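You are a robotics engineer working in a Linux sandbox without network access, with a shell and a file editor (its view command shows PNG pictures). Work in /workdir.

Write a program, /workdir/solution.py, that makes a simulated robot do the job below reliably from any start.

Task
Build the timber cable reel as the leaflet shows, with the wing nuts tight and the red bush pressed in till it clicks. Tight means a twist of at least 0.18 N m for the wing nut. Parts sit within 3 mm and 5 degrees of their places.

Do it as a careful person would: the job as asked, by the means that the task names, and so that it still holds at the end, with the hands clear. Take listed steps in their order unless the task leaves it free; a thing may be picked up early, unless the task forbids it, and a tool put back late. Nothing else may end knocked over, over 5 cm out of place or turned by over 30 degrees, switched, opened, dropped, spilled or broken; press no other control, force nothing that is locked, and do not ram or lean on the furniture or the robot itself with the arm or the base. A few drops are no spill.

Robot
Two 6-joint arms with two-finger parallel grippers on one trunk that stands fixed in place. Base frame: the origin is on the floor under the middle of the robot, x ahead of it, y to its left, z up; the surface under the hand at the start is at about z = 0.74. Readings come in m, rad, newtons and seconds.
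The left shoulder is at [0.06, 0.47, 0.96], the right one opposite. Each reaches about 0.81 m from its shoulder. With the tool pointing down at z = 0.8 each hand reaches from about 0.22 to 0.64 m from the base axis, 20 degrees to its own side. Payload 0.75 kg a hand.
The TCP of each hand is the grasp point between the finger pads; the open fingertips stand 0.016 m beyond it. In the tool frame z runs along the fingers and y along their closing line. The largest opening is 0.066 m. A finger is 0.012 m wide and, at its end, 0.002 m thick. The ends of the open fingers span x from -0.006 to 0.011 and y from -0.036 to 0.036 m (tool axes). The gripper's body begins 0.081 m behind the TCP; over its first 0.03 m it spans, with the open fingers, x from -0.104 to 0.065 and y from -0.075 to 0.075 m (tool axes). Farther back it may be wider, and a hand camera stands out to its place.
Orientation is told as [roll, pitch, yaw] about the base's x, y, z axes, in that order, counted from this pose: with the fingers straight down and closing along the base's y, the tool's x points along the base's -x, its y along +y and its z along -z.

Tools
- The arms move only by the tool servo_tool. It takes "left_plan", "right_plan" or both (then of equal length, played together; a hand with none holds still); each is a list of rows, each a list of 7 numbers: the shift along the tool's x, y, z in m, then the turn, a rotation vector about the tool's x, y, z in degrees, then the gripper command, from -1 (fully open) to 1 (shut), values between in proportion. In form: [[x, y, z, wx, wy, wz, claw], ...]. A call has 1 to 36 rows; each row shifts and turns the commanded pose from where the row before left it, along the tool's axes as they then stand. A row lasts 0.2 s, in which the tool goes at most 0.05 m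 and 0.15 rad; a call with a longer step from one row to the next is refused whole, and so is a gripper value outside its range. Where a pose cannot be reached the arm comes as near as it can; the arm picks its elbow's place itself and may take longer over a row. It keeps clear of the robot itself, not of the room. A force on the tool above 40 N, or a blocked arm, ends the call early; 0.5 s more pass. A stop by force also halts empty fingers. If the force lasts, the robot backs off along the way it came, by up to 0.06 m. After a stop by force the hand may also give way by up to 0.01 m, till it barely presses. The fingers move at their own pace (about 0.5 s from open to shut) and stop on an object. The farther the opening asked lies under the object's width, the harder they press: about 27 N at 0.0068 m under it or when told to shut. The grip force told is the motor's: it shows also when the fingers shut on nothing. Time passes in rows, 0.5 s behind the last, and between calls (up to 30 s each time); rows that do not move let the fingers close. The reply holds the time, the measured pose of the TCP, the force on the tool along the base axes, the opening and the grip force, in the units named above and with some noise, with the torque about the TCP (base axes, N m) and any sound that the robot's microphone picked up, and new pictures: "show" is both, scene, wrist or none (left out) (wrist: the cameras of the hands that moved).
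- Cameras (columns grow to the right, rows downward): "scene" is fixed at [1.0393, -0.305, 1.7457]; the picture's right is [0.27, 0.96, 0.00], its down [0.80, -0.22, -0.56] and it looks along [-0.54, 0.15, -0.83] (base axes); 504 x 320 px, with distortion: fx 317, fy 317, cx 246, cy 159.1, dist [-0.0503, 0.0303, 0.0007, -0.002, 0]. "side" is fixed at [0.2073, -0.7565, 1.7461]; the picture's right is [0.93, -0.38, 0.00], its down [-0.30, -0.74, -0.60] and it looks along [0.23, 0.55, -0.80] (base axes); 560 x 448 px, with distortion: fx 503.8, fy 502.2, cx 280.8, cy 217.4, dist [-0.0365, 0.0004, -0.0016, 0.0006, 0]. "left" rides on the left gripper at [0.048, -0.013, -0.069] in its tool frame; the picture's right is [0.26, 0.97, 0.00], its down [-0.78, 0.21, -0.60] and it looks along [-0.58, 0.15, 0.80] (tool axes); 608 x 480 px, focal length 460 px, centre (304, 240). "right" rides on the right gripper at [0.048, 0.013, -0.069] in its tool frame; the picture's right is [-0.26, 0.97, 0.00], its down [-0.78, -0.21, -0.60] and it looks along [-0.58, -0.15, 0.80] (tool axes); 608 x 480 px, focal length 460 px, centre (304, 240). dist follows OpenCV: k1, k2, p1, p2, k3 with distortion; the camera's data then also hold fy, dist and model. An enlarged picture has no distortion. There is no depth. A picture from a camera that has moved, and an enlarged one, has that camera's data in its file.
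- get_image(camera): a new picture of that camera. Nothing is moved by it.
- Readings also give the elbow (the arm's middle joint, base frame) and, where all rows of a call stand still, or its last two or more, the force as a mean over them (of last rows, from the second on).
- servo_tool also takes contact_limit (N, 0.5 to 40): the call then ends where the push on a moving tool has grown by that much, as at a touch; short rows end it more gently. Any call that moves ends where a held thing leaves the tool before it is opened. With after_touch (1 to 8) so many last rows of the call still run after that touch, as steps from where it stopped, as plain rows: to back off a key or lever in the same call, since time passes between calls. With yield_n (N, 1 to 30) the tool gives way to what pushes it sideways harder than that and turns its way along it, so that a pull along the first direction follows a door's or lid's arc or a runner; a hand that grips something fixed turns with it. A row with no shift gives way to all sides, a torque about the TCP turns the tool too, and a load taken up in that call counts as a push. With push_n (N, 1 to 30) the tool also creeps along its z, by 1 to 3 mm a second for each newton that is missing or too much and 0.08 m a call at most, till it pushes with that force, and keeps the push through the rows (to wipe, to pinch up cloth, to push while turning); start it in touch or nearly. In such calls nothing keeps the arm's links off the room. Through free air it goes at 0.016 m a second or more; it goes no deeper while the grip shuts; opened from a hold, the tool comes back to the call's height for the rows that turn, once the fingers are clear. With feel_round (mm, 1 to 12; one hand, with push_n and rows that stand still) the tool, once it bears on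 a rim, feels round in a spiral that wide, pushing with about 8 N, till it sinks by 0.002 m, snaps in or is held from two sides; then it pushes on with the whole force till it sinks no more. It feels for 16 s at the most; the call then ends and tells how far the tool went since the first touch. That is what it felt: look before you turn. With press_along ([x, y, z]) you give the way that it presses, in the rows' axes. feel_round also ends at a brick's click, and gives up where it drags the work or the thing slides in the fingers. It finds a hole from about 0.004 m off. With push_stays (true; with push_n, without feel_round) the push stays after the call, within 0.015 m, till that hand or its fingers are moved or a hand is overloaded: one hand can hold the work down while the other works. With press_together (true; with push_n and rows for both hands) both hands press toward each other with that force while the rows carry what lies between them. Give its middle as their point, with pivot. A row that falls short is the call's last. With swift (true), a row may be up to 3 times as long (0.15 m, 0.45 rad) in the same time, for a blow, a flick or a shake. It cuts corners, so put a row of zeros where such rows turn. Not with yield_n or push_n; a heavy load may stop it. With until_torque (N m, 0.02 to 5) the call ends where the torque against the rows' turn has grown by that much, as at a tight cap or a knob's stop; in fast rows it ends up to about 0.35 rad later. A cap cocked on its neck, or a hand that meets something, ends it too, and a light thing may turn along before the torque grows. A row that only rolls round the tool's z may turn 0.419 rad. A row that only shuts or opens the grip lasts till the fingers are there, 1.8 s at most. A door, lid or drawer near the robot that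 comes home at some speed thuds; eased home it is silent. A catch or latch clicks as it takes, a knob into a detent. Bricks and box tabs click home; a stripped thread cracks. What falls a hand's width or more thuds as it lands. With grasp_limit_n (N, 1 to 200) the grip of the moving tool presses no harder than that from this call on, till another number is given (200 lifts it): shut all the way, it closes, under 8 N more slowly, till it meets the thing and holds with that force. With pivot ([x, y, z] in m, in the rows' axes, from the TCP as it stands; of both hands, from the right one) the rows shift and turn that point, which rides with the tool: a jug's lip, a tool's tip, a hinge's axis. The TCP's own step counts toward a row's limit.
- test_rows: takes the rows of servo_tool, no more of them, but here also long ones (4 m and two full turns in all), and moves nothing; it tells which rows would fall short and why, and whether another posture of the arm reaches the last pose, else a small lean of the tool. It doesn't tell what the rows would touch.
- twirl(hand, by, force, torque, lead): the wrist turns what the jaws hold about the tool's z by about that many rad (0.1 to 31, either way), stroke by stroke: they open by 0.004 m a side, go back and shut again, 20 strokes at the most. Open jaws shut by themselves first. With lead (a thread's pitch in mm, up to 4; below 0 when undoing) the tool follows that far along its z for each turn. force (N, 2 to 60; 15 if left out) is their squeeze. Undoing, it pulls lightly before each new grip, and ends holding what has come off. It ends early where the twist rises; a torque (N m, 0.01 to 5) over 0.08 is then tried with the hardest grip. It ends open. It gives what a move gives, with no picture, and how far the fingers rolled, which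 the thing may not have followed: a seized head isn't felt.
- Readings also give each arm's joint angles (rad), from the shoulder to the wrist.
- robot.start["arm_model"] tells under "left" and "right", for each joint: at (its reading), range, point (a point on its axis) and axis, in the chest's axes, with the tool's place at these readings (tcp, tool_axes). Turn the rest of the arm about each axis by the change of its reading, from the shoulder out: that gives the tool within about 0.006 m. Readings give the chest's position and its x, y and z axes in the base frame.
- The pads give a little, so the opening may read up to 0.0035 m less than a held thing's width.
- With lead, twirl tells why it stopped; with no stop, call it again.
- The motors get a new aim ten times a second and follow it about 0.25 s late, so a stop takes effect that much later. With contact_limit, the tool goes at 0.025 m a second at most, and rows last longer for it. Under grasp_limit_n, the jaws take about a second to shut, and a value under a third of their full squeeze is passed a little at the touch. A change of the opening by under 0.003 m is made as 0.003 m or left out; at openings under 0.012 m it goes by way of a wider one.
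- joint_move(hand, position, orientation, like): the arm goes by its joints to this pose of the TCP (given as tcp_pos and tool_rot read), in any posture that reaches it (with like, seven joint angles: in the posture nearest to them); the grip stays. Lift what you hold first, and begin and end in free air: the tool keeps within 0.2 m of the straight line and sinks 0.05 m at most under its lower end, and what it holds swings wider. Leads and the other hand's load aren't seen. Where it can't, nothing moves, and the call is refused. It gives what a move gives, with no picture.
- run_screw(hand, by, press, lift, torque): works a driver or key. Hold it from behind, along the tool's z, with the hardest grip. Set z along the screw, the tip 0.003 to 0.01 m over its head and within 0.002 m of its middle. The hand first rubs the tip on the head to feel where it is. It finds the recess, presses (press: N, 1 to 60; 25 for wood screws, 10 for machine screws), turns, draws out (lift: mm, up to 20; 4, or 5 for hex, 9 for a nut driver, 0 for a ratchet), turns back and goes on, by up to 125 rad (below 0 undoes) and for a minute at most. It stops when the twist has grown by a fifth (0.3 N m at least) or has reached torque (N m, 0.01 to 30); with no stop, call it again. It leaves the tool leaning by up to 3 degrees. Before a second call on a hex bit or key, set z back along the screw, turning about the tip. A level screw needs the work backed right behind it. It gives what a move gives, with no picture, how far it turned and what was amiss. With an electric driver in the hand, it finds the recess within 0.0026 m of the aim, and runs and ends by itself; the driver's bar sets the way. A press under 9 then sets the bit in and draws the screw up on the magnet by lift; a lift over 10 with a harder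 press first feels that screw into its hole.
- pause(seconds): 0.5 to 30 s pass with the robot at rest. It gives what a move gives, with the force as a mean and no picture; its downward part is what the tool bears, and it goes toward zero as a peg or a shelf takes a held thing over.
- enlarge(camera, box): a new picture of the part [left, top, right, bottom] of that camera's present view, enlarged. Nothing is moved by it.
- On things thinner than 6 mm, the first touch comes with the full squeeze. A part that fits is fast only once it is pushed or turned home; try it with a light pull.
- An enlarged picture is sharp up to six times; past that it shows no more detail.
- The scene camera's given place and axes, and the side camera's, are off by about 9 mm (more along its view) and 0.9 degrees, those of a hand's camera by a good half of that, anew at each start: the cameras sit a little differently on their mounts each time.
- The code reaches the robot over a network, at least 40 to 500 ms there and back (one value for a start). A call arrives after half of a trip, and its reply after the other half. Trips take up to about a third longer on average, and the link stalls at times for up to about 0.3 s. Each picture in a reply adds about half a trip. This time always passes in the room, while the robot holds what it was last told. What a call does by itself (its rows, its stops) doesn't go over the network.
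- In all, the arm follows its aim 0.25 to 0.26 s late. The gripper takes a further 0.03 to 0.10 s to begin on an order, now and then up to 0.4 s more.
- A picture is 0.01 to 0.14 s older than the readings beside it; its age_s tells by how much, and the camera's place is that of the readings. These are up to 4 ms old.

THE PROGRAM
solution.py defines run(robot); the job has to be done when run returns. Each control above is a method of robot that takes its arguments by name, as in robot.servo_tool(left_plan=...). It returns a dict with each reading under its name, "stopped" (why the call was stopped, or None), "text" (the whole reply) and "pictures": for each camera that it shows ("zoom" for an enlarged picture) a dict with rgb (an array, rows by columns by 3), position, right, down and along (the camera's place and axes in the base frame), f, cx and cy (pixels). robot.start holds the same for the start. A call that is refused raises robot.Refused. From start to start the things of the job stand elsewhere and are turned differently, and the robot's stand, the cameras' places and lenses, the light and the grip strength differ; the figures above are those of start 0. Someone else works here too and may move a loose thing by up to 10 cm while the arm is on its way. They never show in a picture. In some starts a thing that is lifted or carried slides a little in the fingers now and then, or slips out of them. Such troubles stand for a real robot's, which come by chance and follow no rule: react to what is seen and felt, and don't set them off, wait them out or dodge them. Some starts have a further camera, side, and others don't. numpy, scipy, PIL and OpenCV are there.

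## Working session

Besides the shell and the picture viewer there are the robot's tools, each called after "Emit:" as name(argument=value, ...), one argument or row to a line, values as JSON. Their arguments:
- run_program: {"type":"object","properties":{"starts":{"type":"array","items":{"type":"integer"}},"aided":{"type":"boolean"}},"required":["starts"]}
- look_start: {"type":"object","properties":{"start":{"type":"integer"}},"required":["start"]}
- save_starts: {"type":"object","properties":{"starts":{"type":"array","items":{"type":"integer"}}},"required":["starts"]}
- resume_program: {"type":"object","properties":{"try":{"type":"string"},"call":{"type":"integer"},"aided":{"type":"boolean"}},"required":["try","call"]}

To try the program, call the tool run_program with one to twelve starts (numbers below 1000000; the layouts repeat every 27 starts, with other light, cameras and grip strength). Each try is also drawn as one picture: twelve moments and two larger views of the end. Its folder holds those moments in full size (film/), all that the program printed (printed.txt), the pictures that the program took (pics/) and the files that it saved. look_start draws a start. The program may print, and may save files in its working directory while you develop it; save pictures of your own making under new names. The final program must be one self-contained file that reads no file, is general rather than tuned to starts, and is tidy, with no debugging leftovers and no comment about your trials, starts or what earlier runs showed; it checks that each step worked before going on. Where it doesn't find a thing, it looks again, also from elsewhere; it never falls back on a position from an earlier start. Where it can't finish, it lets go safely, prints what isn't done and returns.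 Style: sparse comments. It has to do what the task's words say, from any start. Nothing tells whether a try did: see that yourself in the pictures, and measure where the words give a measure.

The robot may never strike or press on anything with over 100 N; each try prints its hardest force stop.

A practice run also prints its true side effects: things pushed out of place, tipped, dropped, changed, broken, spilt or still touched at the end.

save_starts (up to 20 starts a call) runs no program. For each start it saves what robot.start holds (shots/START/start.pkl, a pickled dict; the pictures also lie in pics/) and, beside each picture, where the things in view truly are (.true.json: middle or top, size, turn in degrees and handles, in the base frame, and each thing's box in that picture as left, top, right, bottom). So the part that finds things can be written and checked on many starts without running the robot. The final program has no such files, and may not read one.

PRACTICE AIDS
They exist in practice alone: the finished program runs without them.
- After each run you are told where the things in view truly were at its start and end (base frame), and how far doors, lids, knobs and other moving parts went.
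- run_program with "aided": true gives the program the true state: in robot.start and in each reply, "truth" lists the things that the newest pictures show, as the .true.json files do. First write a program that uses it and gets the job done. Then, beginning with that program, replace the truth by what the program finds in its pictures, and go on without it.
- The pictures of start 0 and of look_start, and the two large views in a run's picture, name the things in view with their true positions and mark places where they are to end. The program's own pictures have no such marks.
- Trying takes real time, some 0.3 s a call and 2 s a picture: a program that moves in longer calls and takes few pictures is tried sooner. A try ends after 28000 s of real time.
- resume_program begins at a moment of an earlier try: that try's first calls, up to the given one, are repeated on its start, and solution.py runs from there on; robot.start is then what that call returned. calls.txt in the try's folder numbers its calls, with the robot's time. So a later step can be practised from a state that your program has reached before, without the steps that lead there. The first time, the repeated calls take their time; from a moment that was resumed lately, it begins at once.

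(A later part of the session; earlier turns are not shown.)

```bash
cd /workdir; cat src/g_hands.py
```

```text
# ---------------------------------------------------------------- handling

BACK = pose((0, 0, -45 * MM))
TURNS = np.arange(0, 360, 15) * DEG
UPPER_SEAT = flat(0, 0, DECK - PLY)
DECK_SHAPE = upper_flange().shape
for rod in RODS:
    rod_end(DECK_SHAPE, rod, PLY + 4 * MM, ROD_TOP - DECK + PLY)


class Lost(Trouble):
    """A part is not where it was thought to be."""

    def __init__(self, part, place):
        super().__init__('the %s was lost from sight' % part.kind.name)
        self.part, self.place = part, place


class Moved(Trouble):
    """The reel is not where it was thought to be."""

    def __init__(self):
        super().__init__('the reel was lost from sight')


def placings(spots, rest):
    """Costs and poses in which to let a part go at those spots; on the reel, only parts that stand."""
    return [(cost + more, flat(*spot, yaw) @ T) for cost, spot in spots for yaw in TURNS for more, T in rest.releases
            if spot[2] < BENCH + PLY or lean_of(rest.T) < 0.1]


class Workplace:
    """What stands on the bench, and the moves of the hands among it."""

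    def __init__(self, robot):
        self.robot = robot
        self.right, self.left = self.arms = [Arm(robot, 'right'), Arm(robot, 'left')]
        self.bench, self.top, self.reel = Bench(), None, None
        self.ground = np.where(CELLS[..., 0] < 0.62, 0.16, 0.36).astype(np.float32)
        self.loose, self.built, self.views = [], [], []
        self.misses = self.searches = 0

    @property
    def decked(self):
        return any(kind is UPPER for kind, _ in self.built)

    def things(self, without=None):
        loose = [(part.kind.shape, part.T) for part in self.loose if part is not without and part is not self.right.part]
        return loose + [(kind.shape, self.reel @ seat) for kind, seat in self.built]

    def heights(self, without=None):
        reel = [] if self.reel is None else [(LOWER, self.reel)]
        return np.maximum(self.ground, paint(reel + self.things(without)))

    def final_heights(self, without=None):
        """The heights once the upper flange is on and the reel has slid about a little."""
        things = [(part.kind.shape, part.T) for part in self.loose if part is not without and part.kind in SMALL]
        deck = grown(paint([(DECK_SHAPE, self.reel @ UPPER_SEAT)]), 0.024)
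        return np.max([self.ground, paint(things), deck], axis=0)

    def access(self, arm, room, T, opening):
        """What it costs the arm to work at T; infinite where it cannot."""
        q = arm.solve(T, -0.035)
        if q is None:
            return np.inf
        cost = (np.arccos(np.clip(-T[2, 2], -1, 1)) ** 2 + 3 * max(0.55 - q[4], 0) + max(abs(q[3]) - 1.2, 0)
                + 0.02 * q[5] ** 2 + 4 * max(abs(q[5]) - 2.4, 0) + 3 * max(2.05 - arm.rest - q[2], 0)
                + 30 * max(q[1] + 0.1 - arm.limits[1, 1], 0) + room.cost(T, opening))
        if cost == np.inf or any(arm.solve(U, -0.035) is None for U in (T @ BACK, moved(T, Z * 0.035))):
            return np.inf
        if any(meets_trunk(arm.chain(q)[0] @ back, opening, 4 * MM) for back in (np.eye(4), BACK)):
            return np.inf
        return cost if room.cost(T @ BACK, opening) < np.inf else np.inf

    def route(self, arm, goal, margin):
        """Joint readings that take the hand, and what it holds, over everything to the goal; or None."""
        room, start, end = Room(self.heights(arm.part)), arm.tool, arm.solve(goal, -0.06)
        cargo = np.zeros((1, 3)) if arm.part is None else put(arm.held, arm.part.kind.skin)
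        opening = max(arm.width, arm.opening)

        def clearance(q, margin):
            T = arm.true(q)
            return room.over(np.vstack(hand_at(T, opening) + (put(T, cargo),)), margin)

        for height in [] if end is None else min(start[2, 3], goal[2, 3]) + np.arange(0, 0.33, 0.025):
            with contextlib.suppress(Trouble):
                up, down = arm.rise(start, height), arm.rise(goal, height)
                middle = arm.across(up[-1] if up else arm.q, down[-1] if down else end)
                drawn_in = [(q, min(clearance(foot, 2), 0)) for foot, path in ((arm.q, up), (end, down)) for q in path
                            if norm((at(arm.true(q)) - at(arm.true(foot)))[:2]) > 5 * MM]
                if all(clearance(q, margin) > 0.8 * margin * MM for q in [up[-1] if up else arm.q] + middle):
                    if all(clearance(q, 2) > least for q, least in drawn_in) and not any(
                            meets_trunk(arm.chain(q)[0], opening, margin * MM / 2) for q in middle[:-1]):
                        return up + middle + down[-2::-1] + [end] * bool(down)

    def go(self, arm, goal, beside=False, **options):
        if not beside:
            self.park(self.left if arm is self.right else self.right)
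        for _ in range(2):
            path = self.route(arm, goal, 20) or self.route(arm, goal, 10)
            if path is None:
                raise Trouble('the %s hand finds no free way' % arm.side)
            if arm.follow(path, **options):
                return
            self.check_hold(arm)
            if arm.reply['stopped']:
                break
        raise Trouble('the %s arm was stopped on its way' % arm.side)

    def park(self, arm):
        if not arm.parked:
            self.go(arm, pose((0.2, -0.62 * arm.mirror, 1.03), downward(0.0)), beside=True)
            arm.parked = True

    def view_of(self, arm, target, distance, turn=0.0, lean=-0.3, **options):
        """A picture of the target from about that far above it, or None if the arm cannot get one."""
        room, choices = Room(self.heights(arm.part) + 0.03), []
        for yaw, pitch in itertools.product((0, 0.5, -0.5, 1.1, -1.1), np.arange(-0.4, 0.9, 0.2)):
            T = arm.viewpoint(target, downward(bearing(target - arm.base) + turn + yaw, pitch), distance, 150)
            if arm.solve(T, 0.03) is not None and room.cost(T, OPENING) == 0:
                choices.append((abs(yaw) * 0.4 + abs(pitch - lean), T))
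        if not choices:
            return None
        arm.opening = OPENING if arm.part is None else 0
        self.go(arm, min(choices, key=first)[1], rest=1, show='wrist', **options)
        return arm.look()

    def see(self, view, part, reach=10 * MM, least=0.5):
        """The part's pose as this picture has it, or None."""
        kind, others = part.kind, self.things(part)
        guess = best_pose([view], kind.shape, part.variants(), square(reach, max(1.2 * MM, reach / 10)), 3, others)[1]
        guess = best_pose([view], kind.shape, [guess], square(reach / 8, reach / 24), 2, others)[1]
        tilt = 0.008 if part.rest is kind.rests[0] else 0.1
        spread = [5 * MM, 5 * MM, 5 * MM, tilt, tilt, 0.01 if kind.is_round and tilt < 0.01 else 0.15]
        towards = unit(view.eye - part.middle)
        fits = [Fit([view], kind.shape, moved(guess, towards * d * MM), spread, (9, 5, 3, 2), others, pivot=kind.middle)
                for d in (0, -5, 5)]
        fit = max(fits, key=lambda fit: fit.share)
        log('  see', kind.name, round(fit.share, 2), fit.seen, gap(fit.T, part.T) * 1e3)
        snap('see', view, [(kind.shape, fit.T)], others)
        if fit.share > least and fit.seen > 25:
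            return ranged(fit.T, part.T, kind.grasps[0].contact, view.eye, np.array([1, 1, 1.2 * MM]))

    def see_reel(self, view, held=(), reach=6 * MM):
        """The reel's pose as this picture has it, or None."""
        shape, seat = (DECK_SHAPE, UPPER_SEAT) if self.decked else (LOWER, np.eye(4))
        others = [thing for thing in self.things(view.arm.part) if thing[0] is not UPPER.shape or not self.decked]
        others += list(held)
        guess = best_pose([view], shape, [self.reel @ seat], square(reach, max(1.5 * MM, reach / 12)), 3, others)[1]
        fits = [Fit([view], shape, T, [4 * MM, 4 * MM, 3 * MM, 0.006, 0.006, 0.03], (8, 5, 3, 2), others, pivot=Z * PLY)
                for T in (guess, self.reel @ seat)]
        fit = max(fits, key=lambda fit: fit.share)
        log('  reel', round(fit.share, 2), fit.seen, gap(fit.T, self.reel @ seat) * 1e3)
        snap('reel', view, [(shape, fit.T)] + list(held), others)
        unmoved = fit.seen > 40 and norm(at(fit.T) - at(self.reel @ seat)) < 3 * MM
        return fit.T @ inv(seat) if fit.share > (0.55 if unmoved else 0.68) and fit.seen > 15 else None

    def see_held(self, arm, view):
        """Finds how the part lies in the fingers: as it was taken, slid down or turned."""
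        self.check_hold(arm)
        kind, contact, axes = arm.part.kind, arm.grasp.contact, view.tool[:3, :3]
        shape, known, closing = kind.close_up, view.tool @ arm.held, axes[:, 1]
        down, expected = unit(np.cross(closing, np.cross(closing, Z))), max(len(view.edges(shape, known)[0]), 16)
        spread = np.array([2 * MM, 0.8 * MM, 3 * MM, 0.012, 0.012, 0.015])
        spread[3::2] += 0.1 * np.abs(arm.held[::2, 2]) * (kind is NUT)

        def best_fit(starts, play):
            fits = [Fit([view], shape, T, spread + np.eye(6)[4] * play, (12, 7, 4, 2.5), axes=axes, pivot=contact, blunt=2)
                    for T in starts]
            return max(((fit.share * min(1.2 * fit.seen / expected, 1), fit.T) for fit in fits), key=first)

        slides = np.array([down * s + axes[:, 0] * x for s in np.arange(0, 20, 1.5) for x in (-1.5, 0, 1.5)]) * MM
        straight = best_fit([known, best_pose([view], shape, [known], slides, 4)[1]], 0)
        turns = [nudge(known @ pose(contact), np.r_[0, 0, 0, closing * a * DEG]) @ pose(-contact)
                 for a in np.r_[-24:-4:4, -4:4:2, 4:25:4]]
        turns = [best_pose([view], shape, [T], square(15 * MM, 1.5 * MM) @ axes[:, [0, 2, 1]].T, 4) for T in turns]
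        turned = best_fit([T for _, T in [straight] + sorted(turns, key=first)[-3:]], 0.03)
        score, found = turned if turned[0] > straight[0] + (0.16 if kind is not NUT else 0.08) else straight
        slid = (put(found, contact) - put(known, contact)) @ down
        prior, upright = moved(known, down * slid * (slid > 3 * MM)), abs(gap(found, known)[3:] @ closing) < 0.075
        if upright:
            found = Fit([view], shape, found, spread, (5, 3), axes=axes, prior=prior, pivot=contact, blunt=6).T
        found = ranged(found, prior, contact, view.eye, np.array([1.5, 1, 2.5]) * MM, axes)
        log('  held', [round(straight[0], 2), round(turned[0], 2)], expected, gap(inv(view.tool) @ found @ pose(contact), arm.held @ pose(contact)) * 1e3)
        snap('held', view, [(shape, found)], (), arm)
        if score > (0.4 if upright else 0.58):
            arm.held = inv(view.tool) @ found
            if kind is STAVE:
                # The flat pads square it up, so a slant seen across them is mostly an error of sight.
                slant = (arm.held[:3, :3] @ arm.grasp.T[:3, 1])[2]
                turn = X * (np.clip(0.55 * slant, -0.007, 0.007) - slant)
                arm.held = nudge(arm.held @ pose(contact), np.r_[0, 0, 0, turn]) @ pose(-contact)
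        return kind.shape, view.tool @ arm.held

    def check_hold(self, arm):
        if arm.part is not None and not -5 * MM < arm.width - arm.grasp.width < 2 * MM:
            part, place = arm.part, at(arm.tool)
            log('  width', arm.width)
            if arm.width > 2 * MM:
                arm.keep_hold()
                raise Trouble('the %s sits badly in the fingers' % part.kind.name)
            arm.part, arm.load = None, 0.0
            raise Lost(part, place)

    def hold_on(self, arm, part, seen, grasp):
        """The tool's pose for that grasp, and whether the fingertips then stand on the part's support."""
        rolled = rotvec(seen[:3, :3] @ part.seated(seen, part.support)[:3, :3].T)
        for share in (0.4, 0.7, 1):
            goal = nudge(seen @ pose(grasp.contact), np.r_[0, 0, 0, -share * rolled]) @ pose(-grasp.contact) @ grasp.T
            if all(arm.solve(goal @ pose(-Z * back), -0.05) is not None for back in (0, 0.025)):
                break
        tips = put(goal, np.vstack(fingers(FINGER, arm.opening)))
        lowest = tips[tips[:, 2].argmin()]
        floor = BENCH + self.heights(part)[cell_of(lowest)] + put(seen, part.kind.middle)[2] - part.middle[2]
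        flush = lowest[2] < floor + 4 * MM
        return moved(goal, Z * (floor - lowest[2]) * flush), flush

    def pick(self, arm, part, grasp):
        kind, room, tool = part.kind, Room(self.heights(part)), part.T @ grasp.T
        log('pick', arm.side, kind.name, at(part.T) * 1e3, 'tilt', round(grasp.tilt / DEG), 'q', arm.solve(part.T @ grasp.T))
        part.failed.append(grasp)
        wider = [min(grasp.opening + more * MM, OPENING) for more in (8, 4)]
        arm.opening = next((opening for opening in wider if room.over(hand_at(tool, opening)[0], 6) > -0.4 * MM
                            and room.cost(tool, opening) + room.cost(tool @ BACK, opening) < np.inf), grasp.opening)
        self.go(arm, tool @ BACK, rest=1, show='wrist')
        seen = self.see(arm.look(), part)
        seen = self.see(arm.look(), part, 25 * MM) if seen is None else seen
        if seen is None:
            raise Lost(part, part.middle)
        goal, flush = self.hold_on(arm, part, seen, grasp)
        part.T = part.seated(seen, part.support)
        if norm(at(part.T @ grasp.T) - at(tool)) > 8 * MM and room.cost(part.T @ grasp.T, arm.opening) == np.inf:
            raise Trouble('the %s has moved to where this hold has no room' % kind.name)
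        skin_at = put(inv(goal) @ seen, kind.skin)
        nearest = skin_at[np.abs(skin_at[:, 0] - PAD) < 12 * MM, 2].min(initial=TIP)
        before = goal @ pose(-Z * np.clip(TIP - nearest + 3 * MM, 11 * MM, 25 * MM))
        arm.glide(before, 0.018)
        arm.settle(before, within=2 * MM, upright=3.5 * MM, tries=2)
        if flush:
            arm.touch_down(goal, 1.2 * MM)
        else:
            arm.glide(goal, 0.01)
            arm.settle(goal, within=1.3 * MM, upright=min(1.2 * MM + kind.radius / 40, 2.5 * MM), tries=4)
        miss = gap(arm.tool, goal)
        if norm(miss[:3]) > 5 * MM:
            raise Trouble('the fingers do not get round the %s' % kind.name)
        arm.opening = 0
        if arm.lift > 18 or not arm.send([np.zeros(6)] * 2):
            arm.grip(0)
        contact = put(inv(arm.tool) @ seen, grasp.contact) * (1, 0, 1)
        R = (inv(arm.tool) @ seen)[:3, :3]
        R = R if kind is NUT else swing(R @ grasp.T[:3, 1], Y) @ R
        arm.part, arm.grasp, arm.held, arm.fumbles = part, grasp, pose(contact - R @ grasp.contact, R), 0
        log('  grip', round(arm.width * 1e3, 1), arm.reply[arm.side + '_grasp_force'], miss * 1e3, flush, round(norm(at(before) - at(goal)) * 1e3))
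        if not -grasp.give - 0.3 * MM * (len(part.failed) - 1) < arm.width - grasp.width < 1.7 * MM:
            if not (grasp.slantwise and 2.5 * MM < arm.width < grasp.width):
                arm.part = None
                raise Trouble('the fingers missed the %s' % kind.name)
            arm.keep_hold()
        lifted = arm.raised(arm.tool, arm.tool[2, 3] + 0.03)
        arm.load = kind.weight
        arm.glide(lifted, 0.012)
        self.check_hold(arm)

    def let_go(self, arm, room=6 * MM):
        """Opens the fingers and draws them back; gives the pose that the part had."""
        T, start = arm.tool @ arm.held, arm.tool
        arm.load = 0.0
        arm.grip(min(arm.grasp.width + 2 * room, OPENING))
        arm.part = None
        arm.glide(arm.raised(start @ BACK, 0), 0.015)
        return T

    def resting(self, arm, room, goal):
        """The tool's pose that rests the held part at the goal, raised where the fingertips reach lower."""
        tool = goal @ inv(arm.held)
        return moved(tool, Z * np.clip(-room.over(hand_at(tool, arm.grasp.opening)[0], 2), 0, 5 * MM))

    def set_down(self, arm, goal, rest):
        part, room = arm.part, Room(self.heights(arm.part))
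        log('set', arm.side, at(goal) * 1e3, 'q', arm.solve(goal @ inv(arm.held)))
        self.go(arm, arm.raised(moved(goal @ inv(arm.held), Z * 0.03), 0), rest=1, show='wrist')
        self.see_held(arm, arm.look())
        tool = self.resting(arm, room, goal)
        if room.over(np.vstack(hand_at(tool, arm.width)), 2) < -2 * MM:
            raise Trouble('the %s has turned in the fingers' % part.kind.name)
        arm.touch_down(tool, 3 * MM)
        self.check_hold(arm)
        part.rest, part.failed = rest, []
        part.T = part.seated(self.let_go(arm), part.kind.lowest(goal))

    def spots(self, part, arms, taken=None, on_deck=True):
        """Free places for the part within reach of those arms, with their costs."""
        heights, radius = self.heights(part), part.rest.extent if part.kind is not TUBE else 0.013
        if part.kind in SMALL and taken is None:
            heights = np.maximum(heights, self.final_heights(part))
        allowed = self.top & (True if taken is None else ~taken)
        on_board = allowed & (np.abs(heights - BOARD_TOP) < 0.5 * MM) & (part.kind in SMALL)
        free, levels = np.maximum(depth_in(allowed & (heights == 0)), depth_in(on_board)), on_board * BOARD_TOP
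        cost = 25 * np.maximum(radius + 0.035 - free, 0) + 6 * np.maximum(0.1 - depth_in(heights < 0.06), 0)
        cost[free < radius + 0.008] = np.inf
        if on_deck and self.decked and part.kind in (WASHER, NUT):
            deck = (np.abs(distance_to(at(self.reel)) - 0.099) < CELL) & (grown(heights, 0.028) < DECK + 3 * MM)
            cost[deck], levels[deck] = 0, DECK
        rank = cost + 8 * np.maximum(0.28 - CELLS[..., 0], 0)
        for arm in arms:
            span = distance_to(arm.base)
            rank += (10 if arm is self.right else 5) * np.maximum(span - 0.5, 0) + 5 * np.maximum(0.4 - span, 0)
            rank[span > 0.75] = np.inf
        found = []
        while len(found) < 16 and rank.min() < np.inf:
            best = np.unravel_index(rank.argmin(), rank.shape)
            found.append((float(cost[best] + rank[best]) / 2, np.r_[CELLS[best], BENCH + levels[best]]))
            rank[distance_to(CELLS[best]) < 0.03] = np.inf
        return found

    def takes(self, arm, room, part, grasps):
        costs = [(self.access(arm, room, part.T @ grasp.T, grasp.opening) + grasp.cost + 2 * part.failed.count(grasp), grasp)
                 for grasp in grasps]
        return sorted((pair for pair in costs if pair[0] < np.inf), key=first)

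    def best_move(self, arm, room, part, grasps, goals, leaning=1.65, opening=None, onward=None):
        """The cost, grasp and goal of the easiest way to take the part to one of the (cost, pose) goals."""
        choices, later = [], {}
        for cost, grasp in self.takes(arm, room, part, grasps):
            for k, (more, goal) in enumerate(goals):
                tilt = np.arccos(np.clip(-goal[2, :3] @ grasp.T[:3, 2], -1, 1))
                choices += [(cost + more + tilt ** 2, cost + more, grasp, goal, k)] * bool(tilt < leaning)
        best = np.inf, None, None
        for least, cost, grasp, goal, k in sorted(choices, key=first)[:8000]:
            if least > best[0] - 0.25 or len(later) > 24 and best[0] < 6:
                break
            if least + later.get(k, 0) < best[0]:
                cost += self.access(arm, room, goal @ grasp.T, opening or grasp.opening)
                if cost < best[0] and onward and k not in later:
                    later[k] = onward(goal)
                if cost + later.get(k, 0) < best[0]:
                    best = cost + later.get(k, 0), grasp, goal
        return best

    def plan_shift(self, part, use=None, taken=None):
        """The best way to move the part off the taken cells, or else to where its use costs least."""
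        # Each time that there was no way, the hand is let a little closer to things.
        kind, room, plans = part.kind, Room(np.maximum(self.heights(part) - 3 * MM * part.doubts, 0)), []
        steep = [grasp for grasp in kind.grasps if grasp.tilt < 1.1]

        def onward(rest, goal):
            there = Part(kind, goal, rest)
            there.T = there.seated(goal, kind.lowest(goal))
            if rest is part.rest and norm(there.middle - part.middle) < 0.02 and norm(gap(there.T, part.T)[3:]) < 0.5:
                return np.inf
            cost = use(room, there)[0] if use and rest is kind.rests[0] else np.inf
            if cost < 3:
                return 0.8 * cost
            arms = [self.right] if rest is kind.rests[0] and taken is None else self.arms
            again = min([cost for arm in arms for cost, _ in self.takes(arm, room, there, steep)] + [np.inf])
            return 0.8 * min(cost, again + (3 + part.hops) * bool(use and rest is kind.rests[0]))

        for arm in self.arms:
            if norm((part.middle - arm.base)[:2]) < 0.8:
                spots = self.spots(part, {arm, self.right} if taken is None else {arm}, taken)
                for rest in part.rests():
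                    extra = (rest is not kind.rests[0]) * (2.5 + part.hops) + 0.6 * (arm is self.left)
                    goals = [(cost + extra, goal) for cost, goal in placings(spots, rest)]
                    cost, grasp, goal = self.best_move(arm, room, part, kind.grasps, goals,
                                                       onward=functools.partial(onward, rest))
                    plans += [(cost, arm, grasp, goal, rest)] * bool(cost < np.inf)
        log('shift', part.kind.name, [(plan[1].side, round(float(plan[0]), 2)) for plan in plans])
        return min(plans, key=first)[1:] if plans else None

    def shift(self, part, use=None, taken=None):
        """Moves the part to a better place. False if there is no way to."""
        plan = self.plan_shift(part, use, taken)
        if plan:
            arm, grasp, goal, rest = plan
            self.pick(arm, part, grasp)
            self.set_down(arm, goal, rest)
            part.hops += 1
        return bool(plan)

    def effort(self, part, heights):
        room = Room(heights)
        return min([cost for arm in self.arms for cost, _ in self.takes(arm, room, part, part.kind.grasps)] + [9])

    def free_hemmed_in(self):
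        """Moves a small part that the finished reel would make hard to get at. False if there is none."""
        for part in self.loose:
            if part.kind in SMALL and part.begun is None and part.hops + len(part.failed) < 3:
                later = self.effort(part, self.final_heights(part))
                if later > 2.2 and self.effort(part, self.heights(part)) < later - 1 and self.shift(part):
                    return True
        return False
```

Emit:
resume_program(
  try="032_start260",
  call=397,
  aided=true,
)

```text
start 260: the program ran to its end; ended at 1236 s after 110 calls; force stops 0; side effects: none; picture: runs/033_start260/film.png
truly, at the start (base frame, m): lower flange middle [0.513, -0.205, 0.803], turned -92.0 degrees; spindle tube middle [0.54, -0.417, 0.797], turned -112.0 degrees; upper flange middle [0.521, -0.592, 0.756], turned 8.0 degrees; stave middle [0.485, 0.007, 0.796], turned -90.0 degrees; stave middle [0.485, 0.059, 0.796], turned -90.0 degrees; stave middle [0.485, 0.111, 0.796], turned -90.0 degrees; stave middle [0.485, 0.163, 0.796], turned -90.0 degrees; stave middle [0.58, 0.007, 0.796], turned -90.0 degrees; stave middle [0.58, 0.059, 0.796], turned -90.0 degrees; stave middle [0.58, 0.111, 0.796], turned -90.0 degrees; stave middle [0.58, 0.163, 0.796], turned -90.0 degrees; thick washer middle [0.325, -0.005, 0.758], turned -90.0 degrees; thick washer middle [0.325, 0.055, 0.758], turned -90.0 degrees; thick washer middle [0.325, 0.115, 0.758], turned -90.0 degrees; thick washer middle [0.325, 0.175, 0.758], turned -90.0 degrees; wing nut middle [0.484, -0.041, 0.748], turned 38.0 degrees
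truly, at the end (base frame, m): lower flange middle [0.478, -0.252, 0.803], turned -92.0 degrees; spindle tube middle [0.478, -0.252, 0.804], turned -113.0 degrees; upper flange middle [0.478, -0.252, 0.854], turned -3.0 degrees; stave middle [0.448, -0.318, 0.797], turned -115.0 degrees; stave middle [0.503, -0.32, 0.797], turned -70.0 degrees; stave middle [0.545, -0.226, 0.797], turned 21.0 degrees; stave middle [0.454, -0.184, 0.797], turned 110.0 degrees; stave middle [0.544, -0.282, 0.797], turned -25.0 degrees; stave middle [0.507, -0.186, 0.797], turned 66.0 degrees; stave middle [0.412, -0.222, 0.797], turned 156.0 degrees; stave middle [0.411, -0.278, 0.797], turned -159.0 degrees; thick washer middle [0.516, -0.292, 0.856], turned -98.0 degrees; thick washer middle [0.519, -0.213, 0.856], turned -92.0 degrees; thick washer middle [0.478, -0.683, 0.751], turned -152.0 degrees; thick washer middle [0.44, -0.211, 0.856], turned -118.0 degrees; wing nut middle [0.484, -0.041, 0.748], turned 38.0 degrees
key [517.4 734.5] 911.5
/workdir/runs/032_start260/ck/0391_0.5206_0.6795.pkl
no hand can move the washer
built 13 calls 501 pics 69 cpu 64 clock 1236.2
```

```bash
cd /workdir; ls runs/033_start260; cat runs/033_start260/dbg.txt | cut -c1-200 | head -120
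```

```text
calls.txt
ck
dbg.txt
film
film.png
held.pkl
log.pkl
pics
printed.txt
snaps
snaps.pkl
solution.py
391 912 resumed /workdir/runs/032_start260/ck/0391_0.5206_0.6795.pkl
391 912 width 0.0031
391 912   width 0.0031
391 912 TROUBLE Trouble('the washer sits badly in the fingers') 
391 912 set right [ 470. -682.  740.] q [-0.7  0.6  1.8  0.8  0.6 -1.9]
393 921   held [0.11, 0.13] 32 [ 4.3 -0.   7.4  0.   0.  -0. ]
395 923   settle 1 [ -2.4  -4.3  -0.  -19.5  -1.4   5.3] 13.6
397 925   touch 5.5 [  7.4   0.2  13.   18.5 -19.8 -18.4] [-15.2, 7.6, 33.6]
399 929 === step 11 cpu 3 pics 1
399 929 fetch washer 0.0
399 929 pick right washer [ 477.7 -681.6  740. ] tilt 0 q [-0.5  0.7  1.5 -0.   0.9  0.1]
400 932   see washer 0.28 78 [-2.  -3.   0.9  0.2 -0.4 -0. ]
401 933   see washer 0.31 78 [-0.1 -3.5  1.6  0.   0.1  0. ]
401 933 TROUBLE Lost('the washer was lost from sight') 
404 942   closer washer [ 477.7 -681.6  740. ] [740.] []
405 945   tumbled [(np.float64(0.97), array([ 474.4, -681.3,  751.2]), 91), (np.float64(0.97), array([ 474.4, -681.3,  751.3]), 91)]
405 945   found washer 0.97 [ 474.4 -681.3  751.2] 91 True
405 945 === step 11 cpu 6 pics 7
405 945 fetch washer inf
405 945 shift washer []
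405 945 fetch washer 0.04
405 945 pick right washer [324.4  53.8 756. ] tilt 0 q [ 1.1  1.1  0.7 -0.   1.3  1.1]
406 954   see washer 0.67 78 [-1.3  0.3 -4.  -0.4  0.7  0. ]
407 956   settle 0 [-0.3  1.6  1.8 -0.6 -0.9 -2.4] -1.8
409 958   settle 1 [ 0.4 -0.8  0.7  1.7 -5.9  7.5] -0.7
410 960   grip 22.8 33.1 [-0.4  0.8 -0.7 -1.7  5.9 -7.5] False 11
412 965   held [0.85, 0.93] 57 [ 0.1  0.1  0.5 -0.1  0.2 -0. ]
412 965   reel 0.9 111 [-1.   0.1 -0.  -2.7 -2.4  2. ]
413 967   settle 0 [ 0.4 -0.5 -0.   4.1 -3.8  3.4] 6.7
415 969   dip 4.0 -3.4
416 970   insert True [ 0.2  0.5  2.5  1.1 -3.6 -1.4]
419 975   reel 0.82 140 [ 0.1 -0.1 -0.2 -3.3 -5.1 -3.8]
419 975   see washer 0.79 70 [-0.4  0.8  1.   0.2 -0.9  0. ]
419 975   sits washer [-0.1  0.7  0.3  0.2 -0.9  0. ]
419 975 === step 12 cpu 7 pics 10
419 975 fetch washer inf
419 975 shift washer []
419 975 fetch washer inf
419 975 shift washer [('right', 1.16), ('left', 1.44)]
419 975 pick right washer [324.4 176.3 756. ] tilt 40 q [1.1 1.1 0.8 0.5 0.6 2.3]
420 981   see washer 0.73 78 [-0.9 -2.2 -3.6  0.1  0.8  0. ]
421 982   settle 0 [ 1.3 -0.2  1.4  3.8 -1.1  1.9] -1.4
424 986   settle 2 [  0.2  -0.    0.9   0.4  -2.7 -16.1] -0.9
425 987   grip 21.1 33.3 [-0.   0.  -0.9 -0.4  2.7 16.1] False 14
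426 989 set right [ 380. -230.  854.] q [0.3 0.2 2.1 1.  0.8 1.1]
427 993   held [0.76, 0.8] 50 [ 0.6  0.1  1.5 -0.  -0.3 -0. ]
428 995   settle 0 [ 1.7  0.9 -0.  -2.4 -4.9  1.7] 6.2
430 996   touch 5.5 [ -1.1  -0.    1.4  12.2   7.6 -10.6] [-8.4, -5.1, 13.5]
432 999 === step 12 cpu 9 pics 12
432 999 fetch washer 0.0
432 999 pick right washer [ 378.9 -229.9  854. ] tilt 0 q [ 0.7  0.3  1.8 -0.   1.   0.1]
433 1004   see washer 0.74 78 [1.8 1.5 0.6 1.1 1.4 0. ]
434 1006   settle 0 [ 1.2  0.3 -0.2  0.3 -2.   0.9] 0.2
435 1007   settle 0 [ 0.6  0.7 -0.   3.3  1.1 -6.2] 5.7
436 1008   touch 2.0 [-0.5 -0.8  0.3 -2.5 -3.   8.1] [0.1, 0.0, 11.0]
437 1009   grip 22.4 33.3 [-0.5 -0.8  0.3 -2.5 -3.   8.1] True 11
439 1013   held [0.79, 0.9] 58 [-0.6  0.  -0.2 -0.1  0.5  0. ]
439 1013   reel 0.66 115 [  0.1   3.4   0.1  -1.7  -2.4 -23.6]
441 1024   reel 0.89 479 [ 0.   0.  -1.3  1.2 -0.6 -9.8]
443 1035   held [0.83, 0.85] 56 [-0.1 -0.   0.2 -0.1  0.4  0. ]
443 1035   reel 0.82 115 [ 0.5  0.4  0.2 -3.9 -4.4  9.6]
444 1037   settle 0 [ 0.1 -0.2 -0.  -1.  -7.4 -2.4] 6.5
445 1038   dip 0.0 -1.5
446 1039   insert True [ 0.3  0.2  0.3 -1.5 -2.9  1.2]
449 1044   reel 0.84 192 [-0.8  0.7 -0.  -1.3 -2.3 -2.6]
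449 1044   see washer 0.8 70 [ 0.8 -0.1 -1.6  0.7  1.1  0. ]
449 1044   sits washer [ 0.4 -0.2 -0.4  0.7  1.1  0. ]
449 1044 === step 13 cpu 10 pics 17
449 1044 fetch washer inf
449 1044 shift washer []
449 1044 TROUBLE Trouble('no hand can move the washer') 
449 1044 === step 13 cpu 10 pics 17
449 1044 fetch washer inf
449 1044 shift washer []
449 1044 TROUBLE Trouble('no hand can move the washer') 
449 1044 === step 13 cpu 10 pics 17
449 1044 fetch washer inf
449 1044 shift washer []
449 1044 TROUBLE Lost('the washer was lost from sight') 
452 1054   closer washer [ 474.4 -681.3  740. ] [740.] []
453 1057   tumbled [(np.float64(0.94), array([ 474.3, -681.3,  751.1]), 91), (np.float64(0.93), array([ 474.3, -681.3,  751.3]), 91)]
453 1057   found washer 0.94 [ 474.3 -681.3  751.1] 91 True
453 1057 === step 13 cpu 13 pics 21
453 1057 fetch washer inf
453 1057 shift washer []
453 1057 TROUBLE Trouble('no hand can move the washer') 
453 1057 === step 13 cpu 14 pics 21
453 1057 fetch washer inf
453 1057 shift washer []
453 1057 TROUBLE Trouble('no hand can move the washer') 
453 1057 === step 13 cpu 14 pics 21
453 1057 fetch washer inf
453 1057 shift washer []
453 1057 TROUBLE Lost('the washer was lost from sight') 
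456 1068   closer washer [ 474.3 -681.3  740. ] [740.] []
457 1072   tumbled [(np.float64(0.91), array([ 474.6, -681.8,  750.1]), 90), (np.float64(0.91), array([ 474.6, -681.3,  751. ]), 91)]
457 1072   found washer 0.91 [ 474.6 -681.8  750.1] 90 True
457 1072 === step 13 cpu 18 pics 25
457 1072 fetch washer inf
457 1072 shift washer []
457 1072 TROUBLE Trouble('no hand can move the washer') 
457 1072 === step 13 cpu 18 pics 25
457 1072 fetch washer inf
457 1072 shift washer []
457 1072 TROUBLE Trouble('no hand can move the washer') 
457 1072 === step 13 cpu 18 pics 25
457 1072 fetch washer inf
457 1072 shift washer []
457 1072 TROUBLE Lost('the washer was lost from sight') 
460 1083   closer washer [ 474.6 -681.8  740. ] [740.] []
461 1086   tumbled [(np.float64(0.89), array([ 473.6, -681. ,  754.2]), 91), (np.float64(0.89), array([ 474.7, -680.4,  753. ]), 92)]
461 1086   found washer 0.89 [ 473.6 -681.   754.2] 91 True
461 1086 === step 13 cpu 22 pics 29
461 1086 fetch washer inf
461 1086 shift washer []
461 1086 TROUBLE Trouble('no hand can move the washer') 
461 1086 === step 13 cpu 22 pics 29
461 1086 fetch washer inf
461 1086 shift washer []
461 1086 TROUBLE Trouble('no hand can move the washer') 
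```

View /workdir/runs/033_start260/film.png

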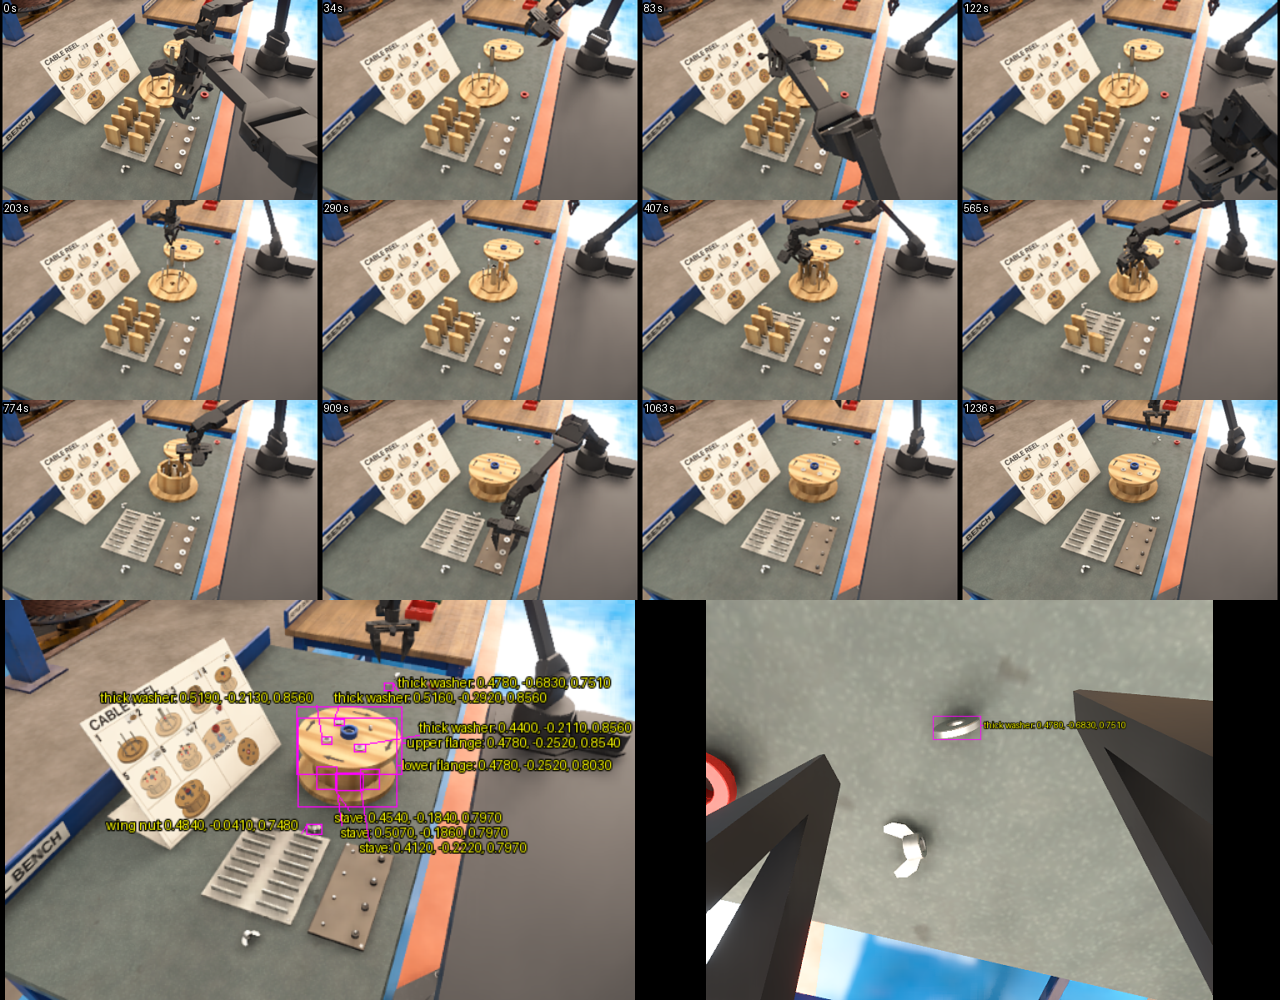

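```bash
cd /workdir; cat src/d_parts.py
```

```text
# ---------------------------------------------------------------- the hand

HALF_TIP = 4.8 * MM
KNUCKLE = np.array([(-32, 0, -45), (-32, 11, -45), (21, 3, -45), (21, 28, -45)]) * MM
FINGER = np.vstack([box((-0.85, 8.7), (0, 1.65), (15.7,)), KNUCKLE])
FINGER_SHADE = np.vstack([FINGER, KNUCKLE - Z * 17 * MM])


def fingers(points, width):
    return [(points + Y * width / 2) * (1, side, 1) for side in (-1, 1)]


def skin(corners, step):
    """Points on the faces of a convex body."""
    found = []
    for a, b, c in corners[ConvexHull(corners).simplices]:
        n = int(max(norm(b - a), norm(c - a), norm(c - b)) / step * 1.5) + 1
        found += [a + (b - a) * i / n + (c - a) * j / n for i in range(n + 1) for j in range(n + 1 - i)]
    found = np.vstack([corners, found])
    return found[np.union1d(np.arange(len(corners)), np.unique(np.round(found / step), axis=0, return_index=True)[1])]


def finger_edges():
    """The outline of the open fingers' ends, as their own camera sees it."""
    shape = Shape(2 * MM)
    ends = np.array([(9, 1.65, 15.7), (15.15, 14.4, -14.3), (-1, 0, 15.7), (-11.15, 2.67, -14.3), (9, 0, 15.7)]) * MM
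    for points in fingers(ends, OPENING):
        shape.line(points[0], points[1]).line(points[2], points[3]).line(points[2], points[4], 1 * MM)
    return shape, np.vstack(fingers(ends[[2, 4]], OPENING))


FINGER_EDGES, FINGER_TIPS = finger_edges()
FINGER_SKIN = skin(FINGER, 4 * MM)
PALM_SKIN = np.vstack([skin(piece, 12 * MM) for piece in (
    box((-27, 17), (-75, 75), (-75, -105)), box((38, 64), (-36, 36), (-68, -100)),
    box((-112, -30), (-30, 30), (-96, -145)), cylinder(42 * MM, -0.24, -0.1))])
KNUCKLE_SKIN = skin(box((-28, 21), (0, 24), (-45, -75)), 10 * MM)


class Grasp:
    """The tool's pose on a part, with the pads on contact and the fingertips bite beyond it.

    In a sure hold the opening reads no more than give under the width. A slantwise hold may turn the part."""

    def __init__(self, contact, closing, pointing, width, bite, room=6 * MM, cost=0.0, aside=0.0, give=4.7 * MM):
        R = np.stack([np.cross(closing, pointing), closing, pointing], 1)
        self.T = pose(contact - R @ (PAD + aside, 0, TIP - bite), R)
        self.contact, self.width, self.cost, self.give = np.asarray(contact, float), width, cost, give
        self.opening = min(width + 2 * room, OPENING)
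        self.tilt = float(np.arccos(np.clip(-pointing[2], -1, 1)))
        self.slantwise = 0.1 < abs(closing[2]) < 0.9


def low_grasp(contact, closing, down, tilt, width, depth, **more):
    """A leaning grasp whose lowest fingertip corner is that deep under the contact."""
    s, c, off = abs(np.sin(tilt)), np.cos(tilt), HALF_TIP * max(1 - abs(tilt) / 0.7, 0)
    return Grasp(contact, closing, rot(closing * tilt) @ down, width, depth * c - off * s,
                 aside=np.sign(tilt) * (off * c + depth * s - HALF_TIP), **more)


def fan(closings, tilts):
    """Closing and pointing directions, leaning from straight down about the closing line."""
    return [(n, rot(n * tilt * DEG) @ -Z, tilt * DEG) for n in closings for tilt in tilts]


AROUND = [heading(a) for a in np.arange(0, 360, 30) * DEG]


# ---------------------------------------------------------------- the parts (origins at their feet)

PLY, FLOOR, ROD_TOP = 16 * MM, 7 * MM, 126 * MM
DECK = 114 * MM
RIM_RADIUS = 120.25 * MM
THREAD, PITCH, SPIGOT = 6.7 * MM, 1.25 * MM, 7.5 * MM
RODS = polygon(56 * MM, 0, 4, np.pi / 4)


class Rest:
    """A way to lie on a flat top, with the outline seen from above at that level."""

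    def __init__(self, T, level, outlines, span=0, step=15, play=None, rocks=((0, 0, 0),), leans=()):
        self.T, self.level, self.yaws = T, level, np.arange(0, span or 1, step) * DEG
        self.releases = [(0, T)] + [(0.3, lean) for lean in leans]
        self.play, self.rocks = np.array(play or ((-12, -6, 0, 6, 12) if span else (0,))) * DEG, np.array(rocks) * DEG
        self.extent = float(np.linalg.norm(outlines[0][:, :2], axis=1).max())
        self.outline = Shape(max(1.2 * MM, self.extent / 30))
        for corners in outlines:
            self.outline.loop(corners * (1, 1, 0))


class Kind:
    """A sort of part. Tumbles are the lean and the spin, in degrees, within which all its looks occur."""

    def __init__(self, name, count, shape, colour, weight, rests, grasps, tumbles, close_up=None):
        self.name, self.count, self.shape, self.colour, self.weight = name, count, shape, colour, weight
        self.rests, self.grasps, self.tumbles, self.close_up = rests, grasps, np.array(tumbles) * DEG, close_up or shape
        self.is_round = not tumbles[1]
        corners = np.vstack(shape.hulls)
        self.middle = (corners.min(0) + corners.max(0)) / 2
        self.radius = float(np.linalg.norm(corners - self.middle, axis=1).max())
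        self.skin = np.vstack([skin(hull, max(8 * MM, self.radius / 6)) for hull in shape.hulls])

    def lowest(self, T):
        return float(put(T, self.skin)[:, 2].min())

    def attitudes(self):
        step = min(12 * MM / self.radius, 0.33) / (1 + self.is_round)
        return [rot(heading(way) * lean) @ rot(Z * spin) for lean in np.arange(0, self.tumbles[0] + step / 2, step)
                for way in np.linspace(0, 2 * np.pi, int(2 * np.pi * np.sin(lean) / step) + 2)[1:]
                for spin in np.arange(0, self.tumbles[1] or step, step)]


def annulus(outer, inner):
    return [polygon(outer, 0, 24), polygon(inner, 0, 16)[::-1]]


def oblong(length, width):
    return [np.array([(1, 1, 0), (-1, 1, 0), (-1, -1, 0), (1, -1, 0)]) * (length, width, 0) / 2]


def octagon(apothem, z):
    return polygon(apothem / np.cos(np.pi / 8), z, 8)


def rod_end(shape, rod, low, top):
    return shape.ring(2.8 * MM, top, rod, 1.2 * MM).drum(3.9 * MM, low, top - 3 * MM, rod).bulk(
        cylinder(4 * MM, low, top) + rod)


def lower_flange():
    shape = Shape(7 * MM).ring(RIM_RADIUS, PLY, step=4 * MM).ring(83.3 * MM, PLY).loop(octagon(61.9 * MM, PLY))
    shape.ring(81.4 * MM, 13.8 * MM, facing=(-1, 0.7)).ring(81.4 * MM, FLOOR, facing=(-1, -0.15))
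    shape.loop(octagon(63.8 * MM, 13.8 * MM), facing=(1, 0.7)).loop(octagon(63.8 * MM, FLOOR), facing=(1, -0.15))
    shape.ring(14.5 * MM, PLY, step=4 * MM).ring(10.4 * MM, FLOOR, step=4 * MM, facing=(-1, 0))
    for rod in RODS:
        rod_end(shape, rod, 99 * MM, ROD_TOP).drum(3.9 * MM, PLY, 99 * MM, rod, sides=False)
    return shape.bulk(cylinder(RIM_RADIUS, 0, PLY))


def upper_flange():
    shape = Shape(3 * MM).ring(RIM_RADIUS, PLY, step=5 * MM).ring(RIM_RADIUS, 0.3 * MM, step=8 * MM, facing=(1, -0.1))
    shape.ring(20 * MM, 31.6 * MM).ring(13.25 * MM, 31.6 * MM).ring(20 * MM, PLY, facing=(1, -0.1))
    arrow = np.array([(-24, 99.8), (8, 99.8), (8, 105), (26, 97), (8, 89), (8, 94.2), (-24, 94.2)])
    for k, rod in enumerate(RODS):
        shape.ring(4.6 * MM, PLY, rod, 1.5 * MM)
        shape.loop(put(flat(0, 0, PLY, k * np.pi / 2), np.c_[arrow, np.zeros(7)] * MM), 6 * MM)
    shape.drum(20 * MM, PLY, 31.6 * MM).drum(RIM_RADIUS, 0, PLY, sides=False)
    grasps = [Grasp(Z * 25 * MM, n, a, 40 * MM, 6.5 * MM - 5 * MM * abs(tilt), 9 * MM)
              for n, a, tilt in fan(AROUND, (0, -15, 15, 30))]
    rest = Rest(np.eye(4), PLY, [polygon(RIM_RADIUS, 0, 48)], play=range(-45, 45, 3))
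    return Kind('upper flange', 1, shape, 'wood', 3.5, [rest], grasps, (20, 90))


def tube():
    length = 114 * MM
    shape = Shape(5 * MM).drum(12.9 * MM, 0, length).ring(12.9 * MM, 0.7 * MM, step=3 * MM, facing=(1, -0.1))
    for z, up in ((length, 1), (0, -1)):
        shape.ring(12.2 * MM, z, step=2 * MM, facing=(0, up)).ring(10.4 * MM, z, step=2 * MM, facing=(0, up))
    rests = [Rest(np.eye(4), length, [polygon(10 * MM, 0, 24)[::-1]]),
             Rest(pose((-length / 2, 0, 13 * MM), rot(Y * np.pi / 2)), 13 * MM, oblong(length, 24 * MM), 180, 5)]
    grasps = [Grasp(Z * (length - 12 * MM), n, a, 26 * MM, 8 * MM, 8 * MM)
              for n, a, _ in fan(AROUND, (0, -15, 15, -30, 30, -45, 45, -60, 60, -75, 75))]
    return Kind('tube', 1, shape, 'steel', 1.0, rests, grasps, (90, 0))


def stave_profile(inset, z):
    a = np.linspace(-1, 1, 9) * np.arcsin((30.4 * MM - 1.2 * inset) / (81.5 * MM - inset))
    back = [heading(b) * (81.5 * MM - inset) - X * 73.05 * MM for b in a]
    face = [np.array([inset - 8.45 * MM, side * (26.05 * MM - 0.67 * inset), 0]) for side in (1, -1)]
    return np.array(back + face) + Z * z


def stave():
    """Its x points out of the reel, through the rounded back."""
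    top, shoulder, foot = stave_profile(0.65 * MM, 0.1), stave_profile(0, 98.4 * MM), stave_profile(0, 1.2 * MM)
    shape = Shape(4 * MM).loop(top, 2.5 * MM, (-1, -0.45)).loop(shoulder, 2.5 * MM, (1, 0.45))
    close_up = Shape(2 * MM).loop(top, 1.5 * MM).loop(shoulder, 1.2 * MM, (1, 0.45))
    for version in (shape, close_up):
        version.loop(foot, facing=(1, 0)).solid(np.vstack([top, shoulder, stave_profile(0, 0)]))
        for k in (0, 8, 9, 10):
            version.line(foot[k], shoulder[k])
    rests = [Rest(np.eye(4), 99 * MM, [shoulder], 360, 10)]
    for side, level, width in ((-1, 10.5 * MM, 60 * MM), (1, 16 * MM, 52 * MM)):
        T = pose((-side * 0.05, 0, 8.1 * MM), rot(Y * side * np.pi / 2))
        rests.append(Rest(T, level, oblong(0.1, width), 180, 5))
    # Leaning forward, the hand's camera sees the stave's foot.
    grasps = [Grasp(Z * 89 * MM, n, a, 16.2 * MM, 7 * MM, cost=1.2 * (tilt <= 0))
              for n, a, tilt in fan((X, -X), range(-75, 76, 15))]
    grasps += [Grasp((2 * MM, 0, 80 * MM), n, a, 59.7 * MM, 3 * MM, cost=1.5)
               for n, a, tilt in fan((Y, -Y), range(-90, 91, 15)) if abs(tilt) > 0.7]
    return Kind('stave', 8, shape, 'wood', 0.4, rests, grasps, (90, 360), close_up)


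def washer():
    shape = Shape(1.5 * MM).ring(11.7 * MM, 4 * MM).ring(5.15 * MM, 4 * MM).drum(12 * MM, 0, 4 * MM, sides=False)
    shape.ring(12 * MM, 0.3 * MM, step=3 * MM, facing=(1, -0.1))
    grasps = [low_grasp(Z * 2 * MM, n, -Z, tilt, 24 * MM, 2 * MM, give=3.1 * MM)
              for n, _, tilt in fan(AROUND, (0, -15, 15, -30, 30, 40))]
    return Kind('washer', 4, shape, 'steel', 0.1, [Rest(np.eye(4), 4 * MM, annulus(11.7 * MM, 5.15 * MM))], grasps, (90, 0))


def wing_nut():
    """Its x runs along the wings."""
    wing = np.array([(7.7, 2.7), (14, 7), (17, 14), (16, 20), (12.4, 21), (5.8, 10)]) * MM
    shape = Shape(1.6 * MM).ring(7.9 * MM, 0.5 * MM).ring(7.9 * MM, 9.5 * MM).drum(7.9 * MM, 0, 10 * MM)
    shape.ring(5.1 * MM, 10 * MM, facing=(0, 1)).ring(5.1 * MM, 0, facing=(0, -1))
    for side in (-1, 1):
        faces = [np.c_[side * wing[:, 0], np.full(6, y), wing[:, 1]] for y in (-1.75 * MM, 1.75 * MM)]
        shape.solid(np.vstack(faces))
        for face in faces:
            for a, b in zip(face, face[1:]):
                shape.line(a, b)
    half = np.c_[np.vstack([(7.9 * MM, 0), wing]) - (0, 10.5 * MM), np.zeros(7)]
    lying = pose((0, -10.5 * MM, 8 * MM), rot(-X * np.pi / 2))
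    # Let go on the edge of its barrel, it falls upright.
    leans = [pose(Z * 3.2 * MM, rot(X * side * 24 * DEG)) for side in (-1, 1)]
    rests = [Rest(np.eye(4), 10 * MM, annulus(7.7 * MM, 5.1 * MM), 180, play=range(-90, 90, 6), leans=leans),
             Rest(lying, 10 * MM, [np.vstack([half, half[::-1] * (-1, 1, 1)])], 360, 15,
                  rocks=[Z * roll for roll in range(-20, 21, 10)] + [X * -30])]
    grasps = [Grasp(Z * 14.5 * MM, n, a, 34 * MM, bite * MM, 5 * MM, cost + 0.7 * (0.7 < abs(tilt) < 1.2), give=2 * MM)
              for bite, cost in ((4.5, 0), (1.5, 1)) for n, a, tilt in fan((X, -X), range(-135, 136, 15))]
    # A lying nut that is hard to get at is taken by the barrel's ends, or slantwise.
    holds = [((0, -4.5, 5), Z, 10, 3.5, 1.5)]
    for hand in (-1, 1):
        for contact, slant, width in (((4 * hand, 0, 10), 1.11, 31), ((hand, 0, 13.5), 2.1, 32.7)):
            holds += [(contact, unit(Z + slant * hand * X), width, depth, cost) for depth, cost in ((4, 1.8), (2, 3.5))]
    grasps += [low_grasp(np.array(contact) * MM, side * n, Y, tilt * DEG, width * MM, depth * MM, room=5 * MM, cost=cost)
               for contact, n, width, depth, cost in holds for side in (-1, 1)
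               for tilt in (-47, -43, -30, -15, 0, 15, 30, 43, 47) if depth > 2 or abs(tilt) > 40]
    grasps += [Grasp(Z * 6 * MM, n, -Z, 16 * MM, 4 * MM, aside=-2 * MM) for n in (Y, -Y)]
    return Kind('wing nut', 4, shape, 'steel', 0.1, rests, grasps, (130, 180))


def bush():
    top = 14.5 * MM
    shape = Shape(2.5 * MM).ring(19.2 * MM, top).ring(10 * MM, top, facing=(0, 1)).drum(19.2 * MM, 7.5 * MM, top)
    shape.ring(19.2 * MM, 7.5 * MM, facing=(1, -0.1)).drum(12.8 * MM, 0, 7.5 * MM, sides=False)
    grasps = [Grasp(Z * 11.5 * MM, n, a, 38.4 * MM, 3 * MM, 7 * MM) for n, a, _ in fan(AROUND, (0, -15, 15, -30, 30, 45))]
    return Kind('bush', 1, shape, 'red', 0.1, [Rest(np.eye(4), top, annulus(19.2 * MM, 10 * MM))], grasps, (100, 0))


RIM = Shape(5 * MM).ring(RIM_RADIUS, PLY)
OUTLINE = Shape(5 * MM).ring(RIM_RADIUS, PLY, facing=(-1, 0)).ring(RIM_RADIUS, 0.5 * MM, facing=(1, 0))
LOWER = lower_flange()
KINDS = TUBE, STAVE, UPPER, WASHER, NUT, BUSH = tube(), stave(), upper_flange(), washer(), wing_nut(), bush()
SMALL = WASHER, NUT, BUSH
BY_BARREL = NUT.grasps[-2:]
ON_COLLAR = [Grasp(Z * 14.5 * MM, n, -Z, 27 * MM, 0, 0) for n in AROUND]
BY_WINGS = Grasp(Z * 14.5 * MM, X, -Z, 34 * MM, 6.5 * MM, 5 * MM, aside=-PAD)
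```

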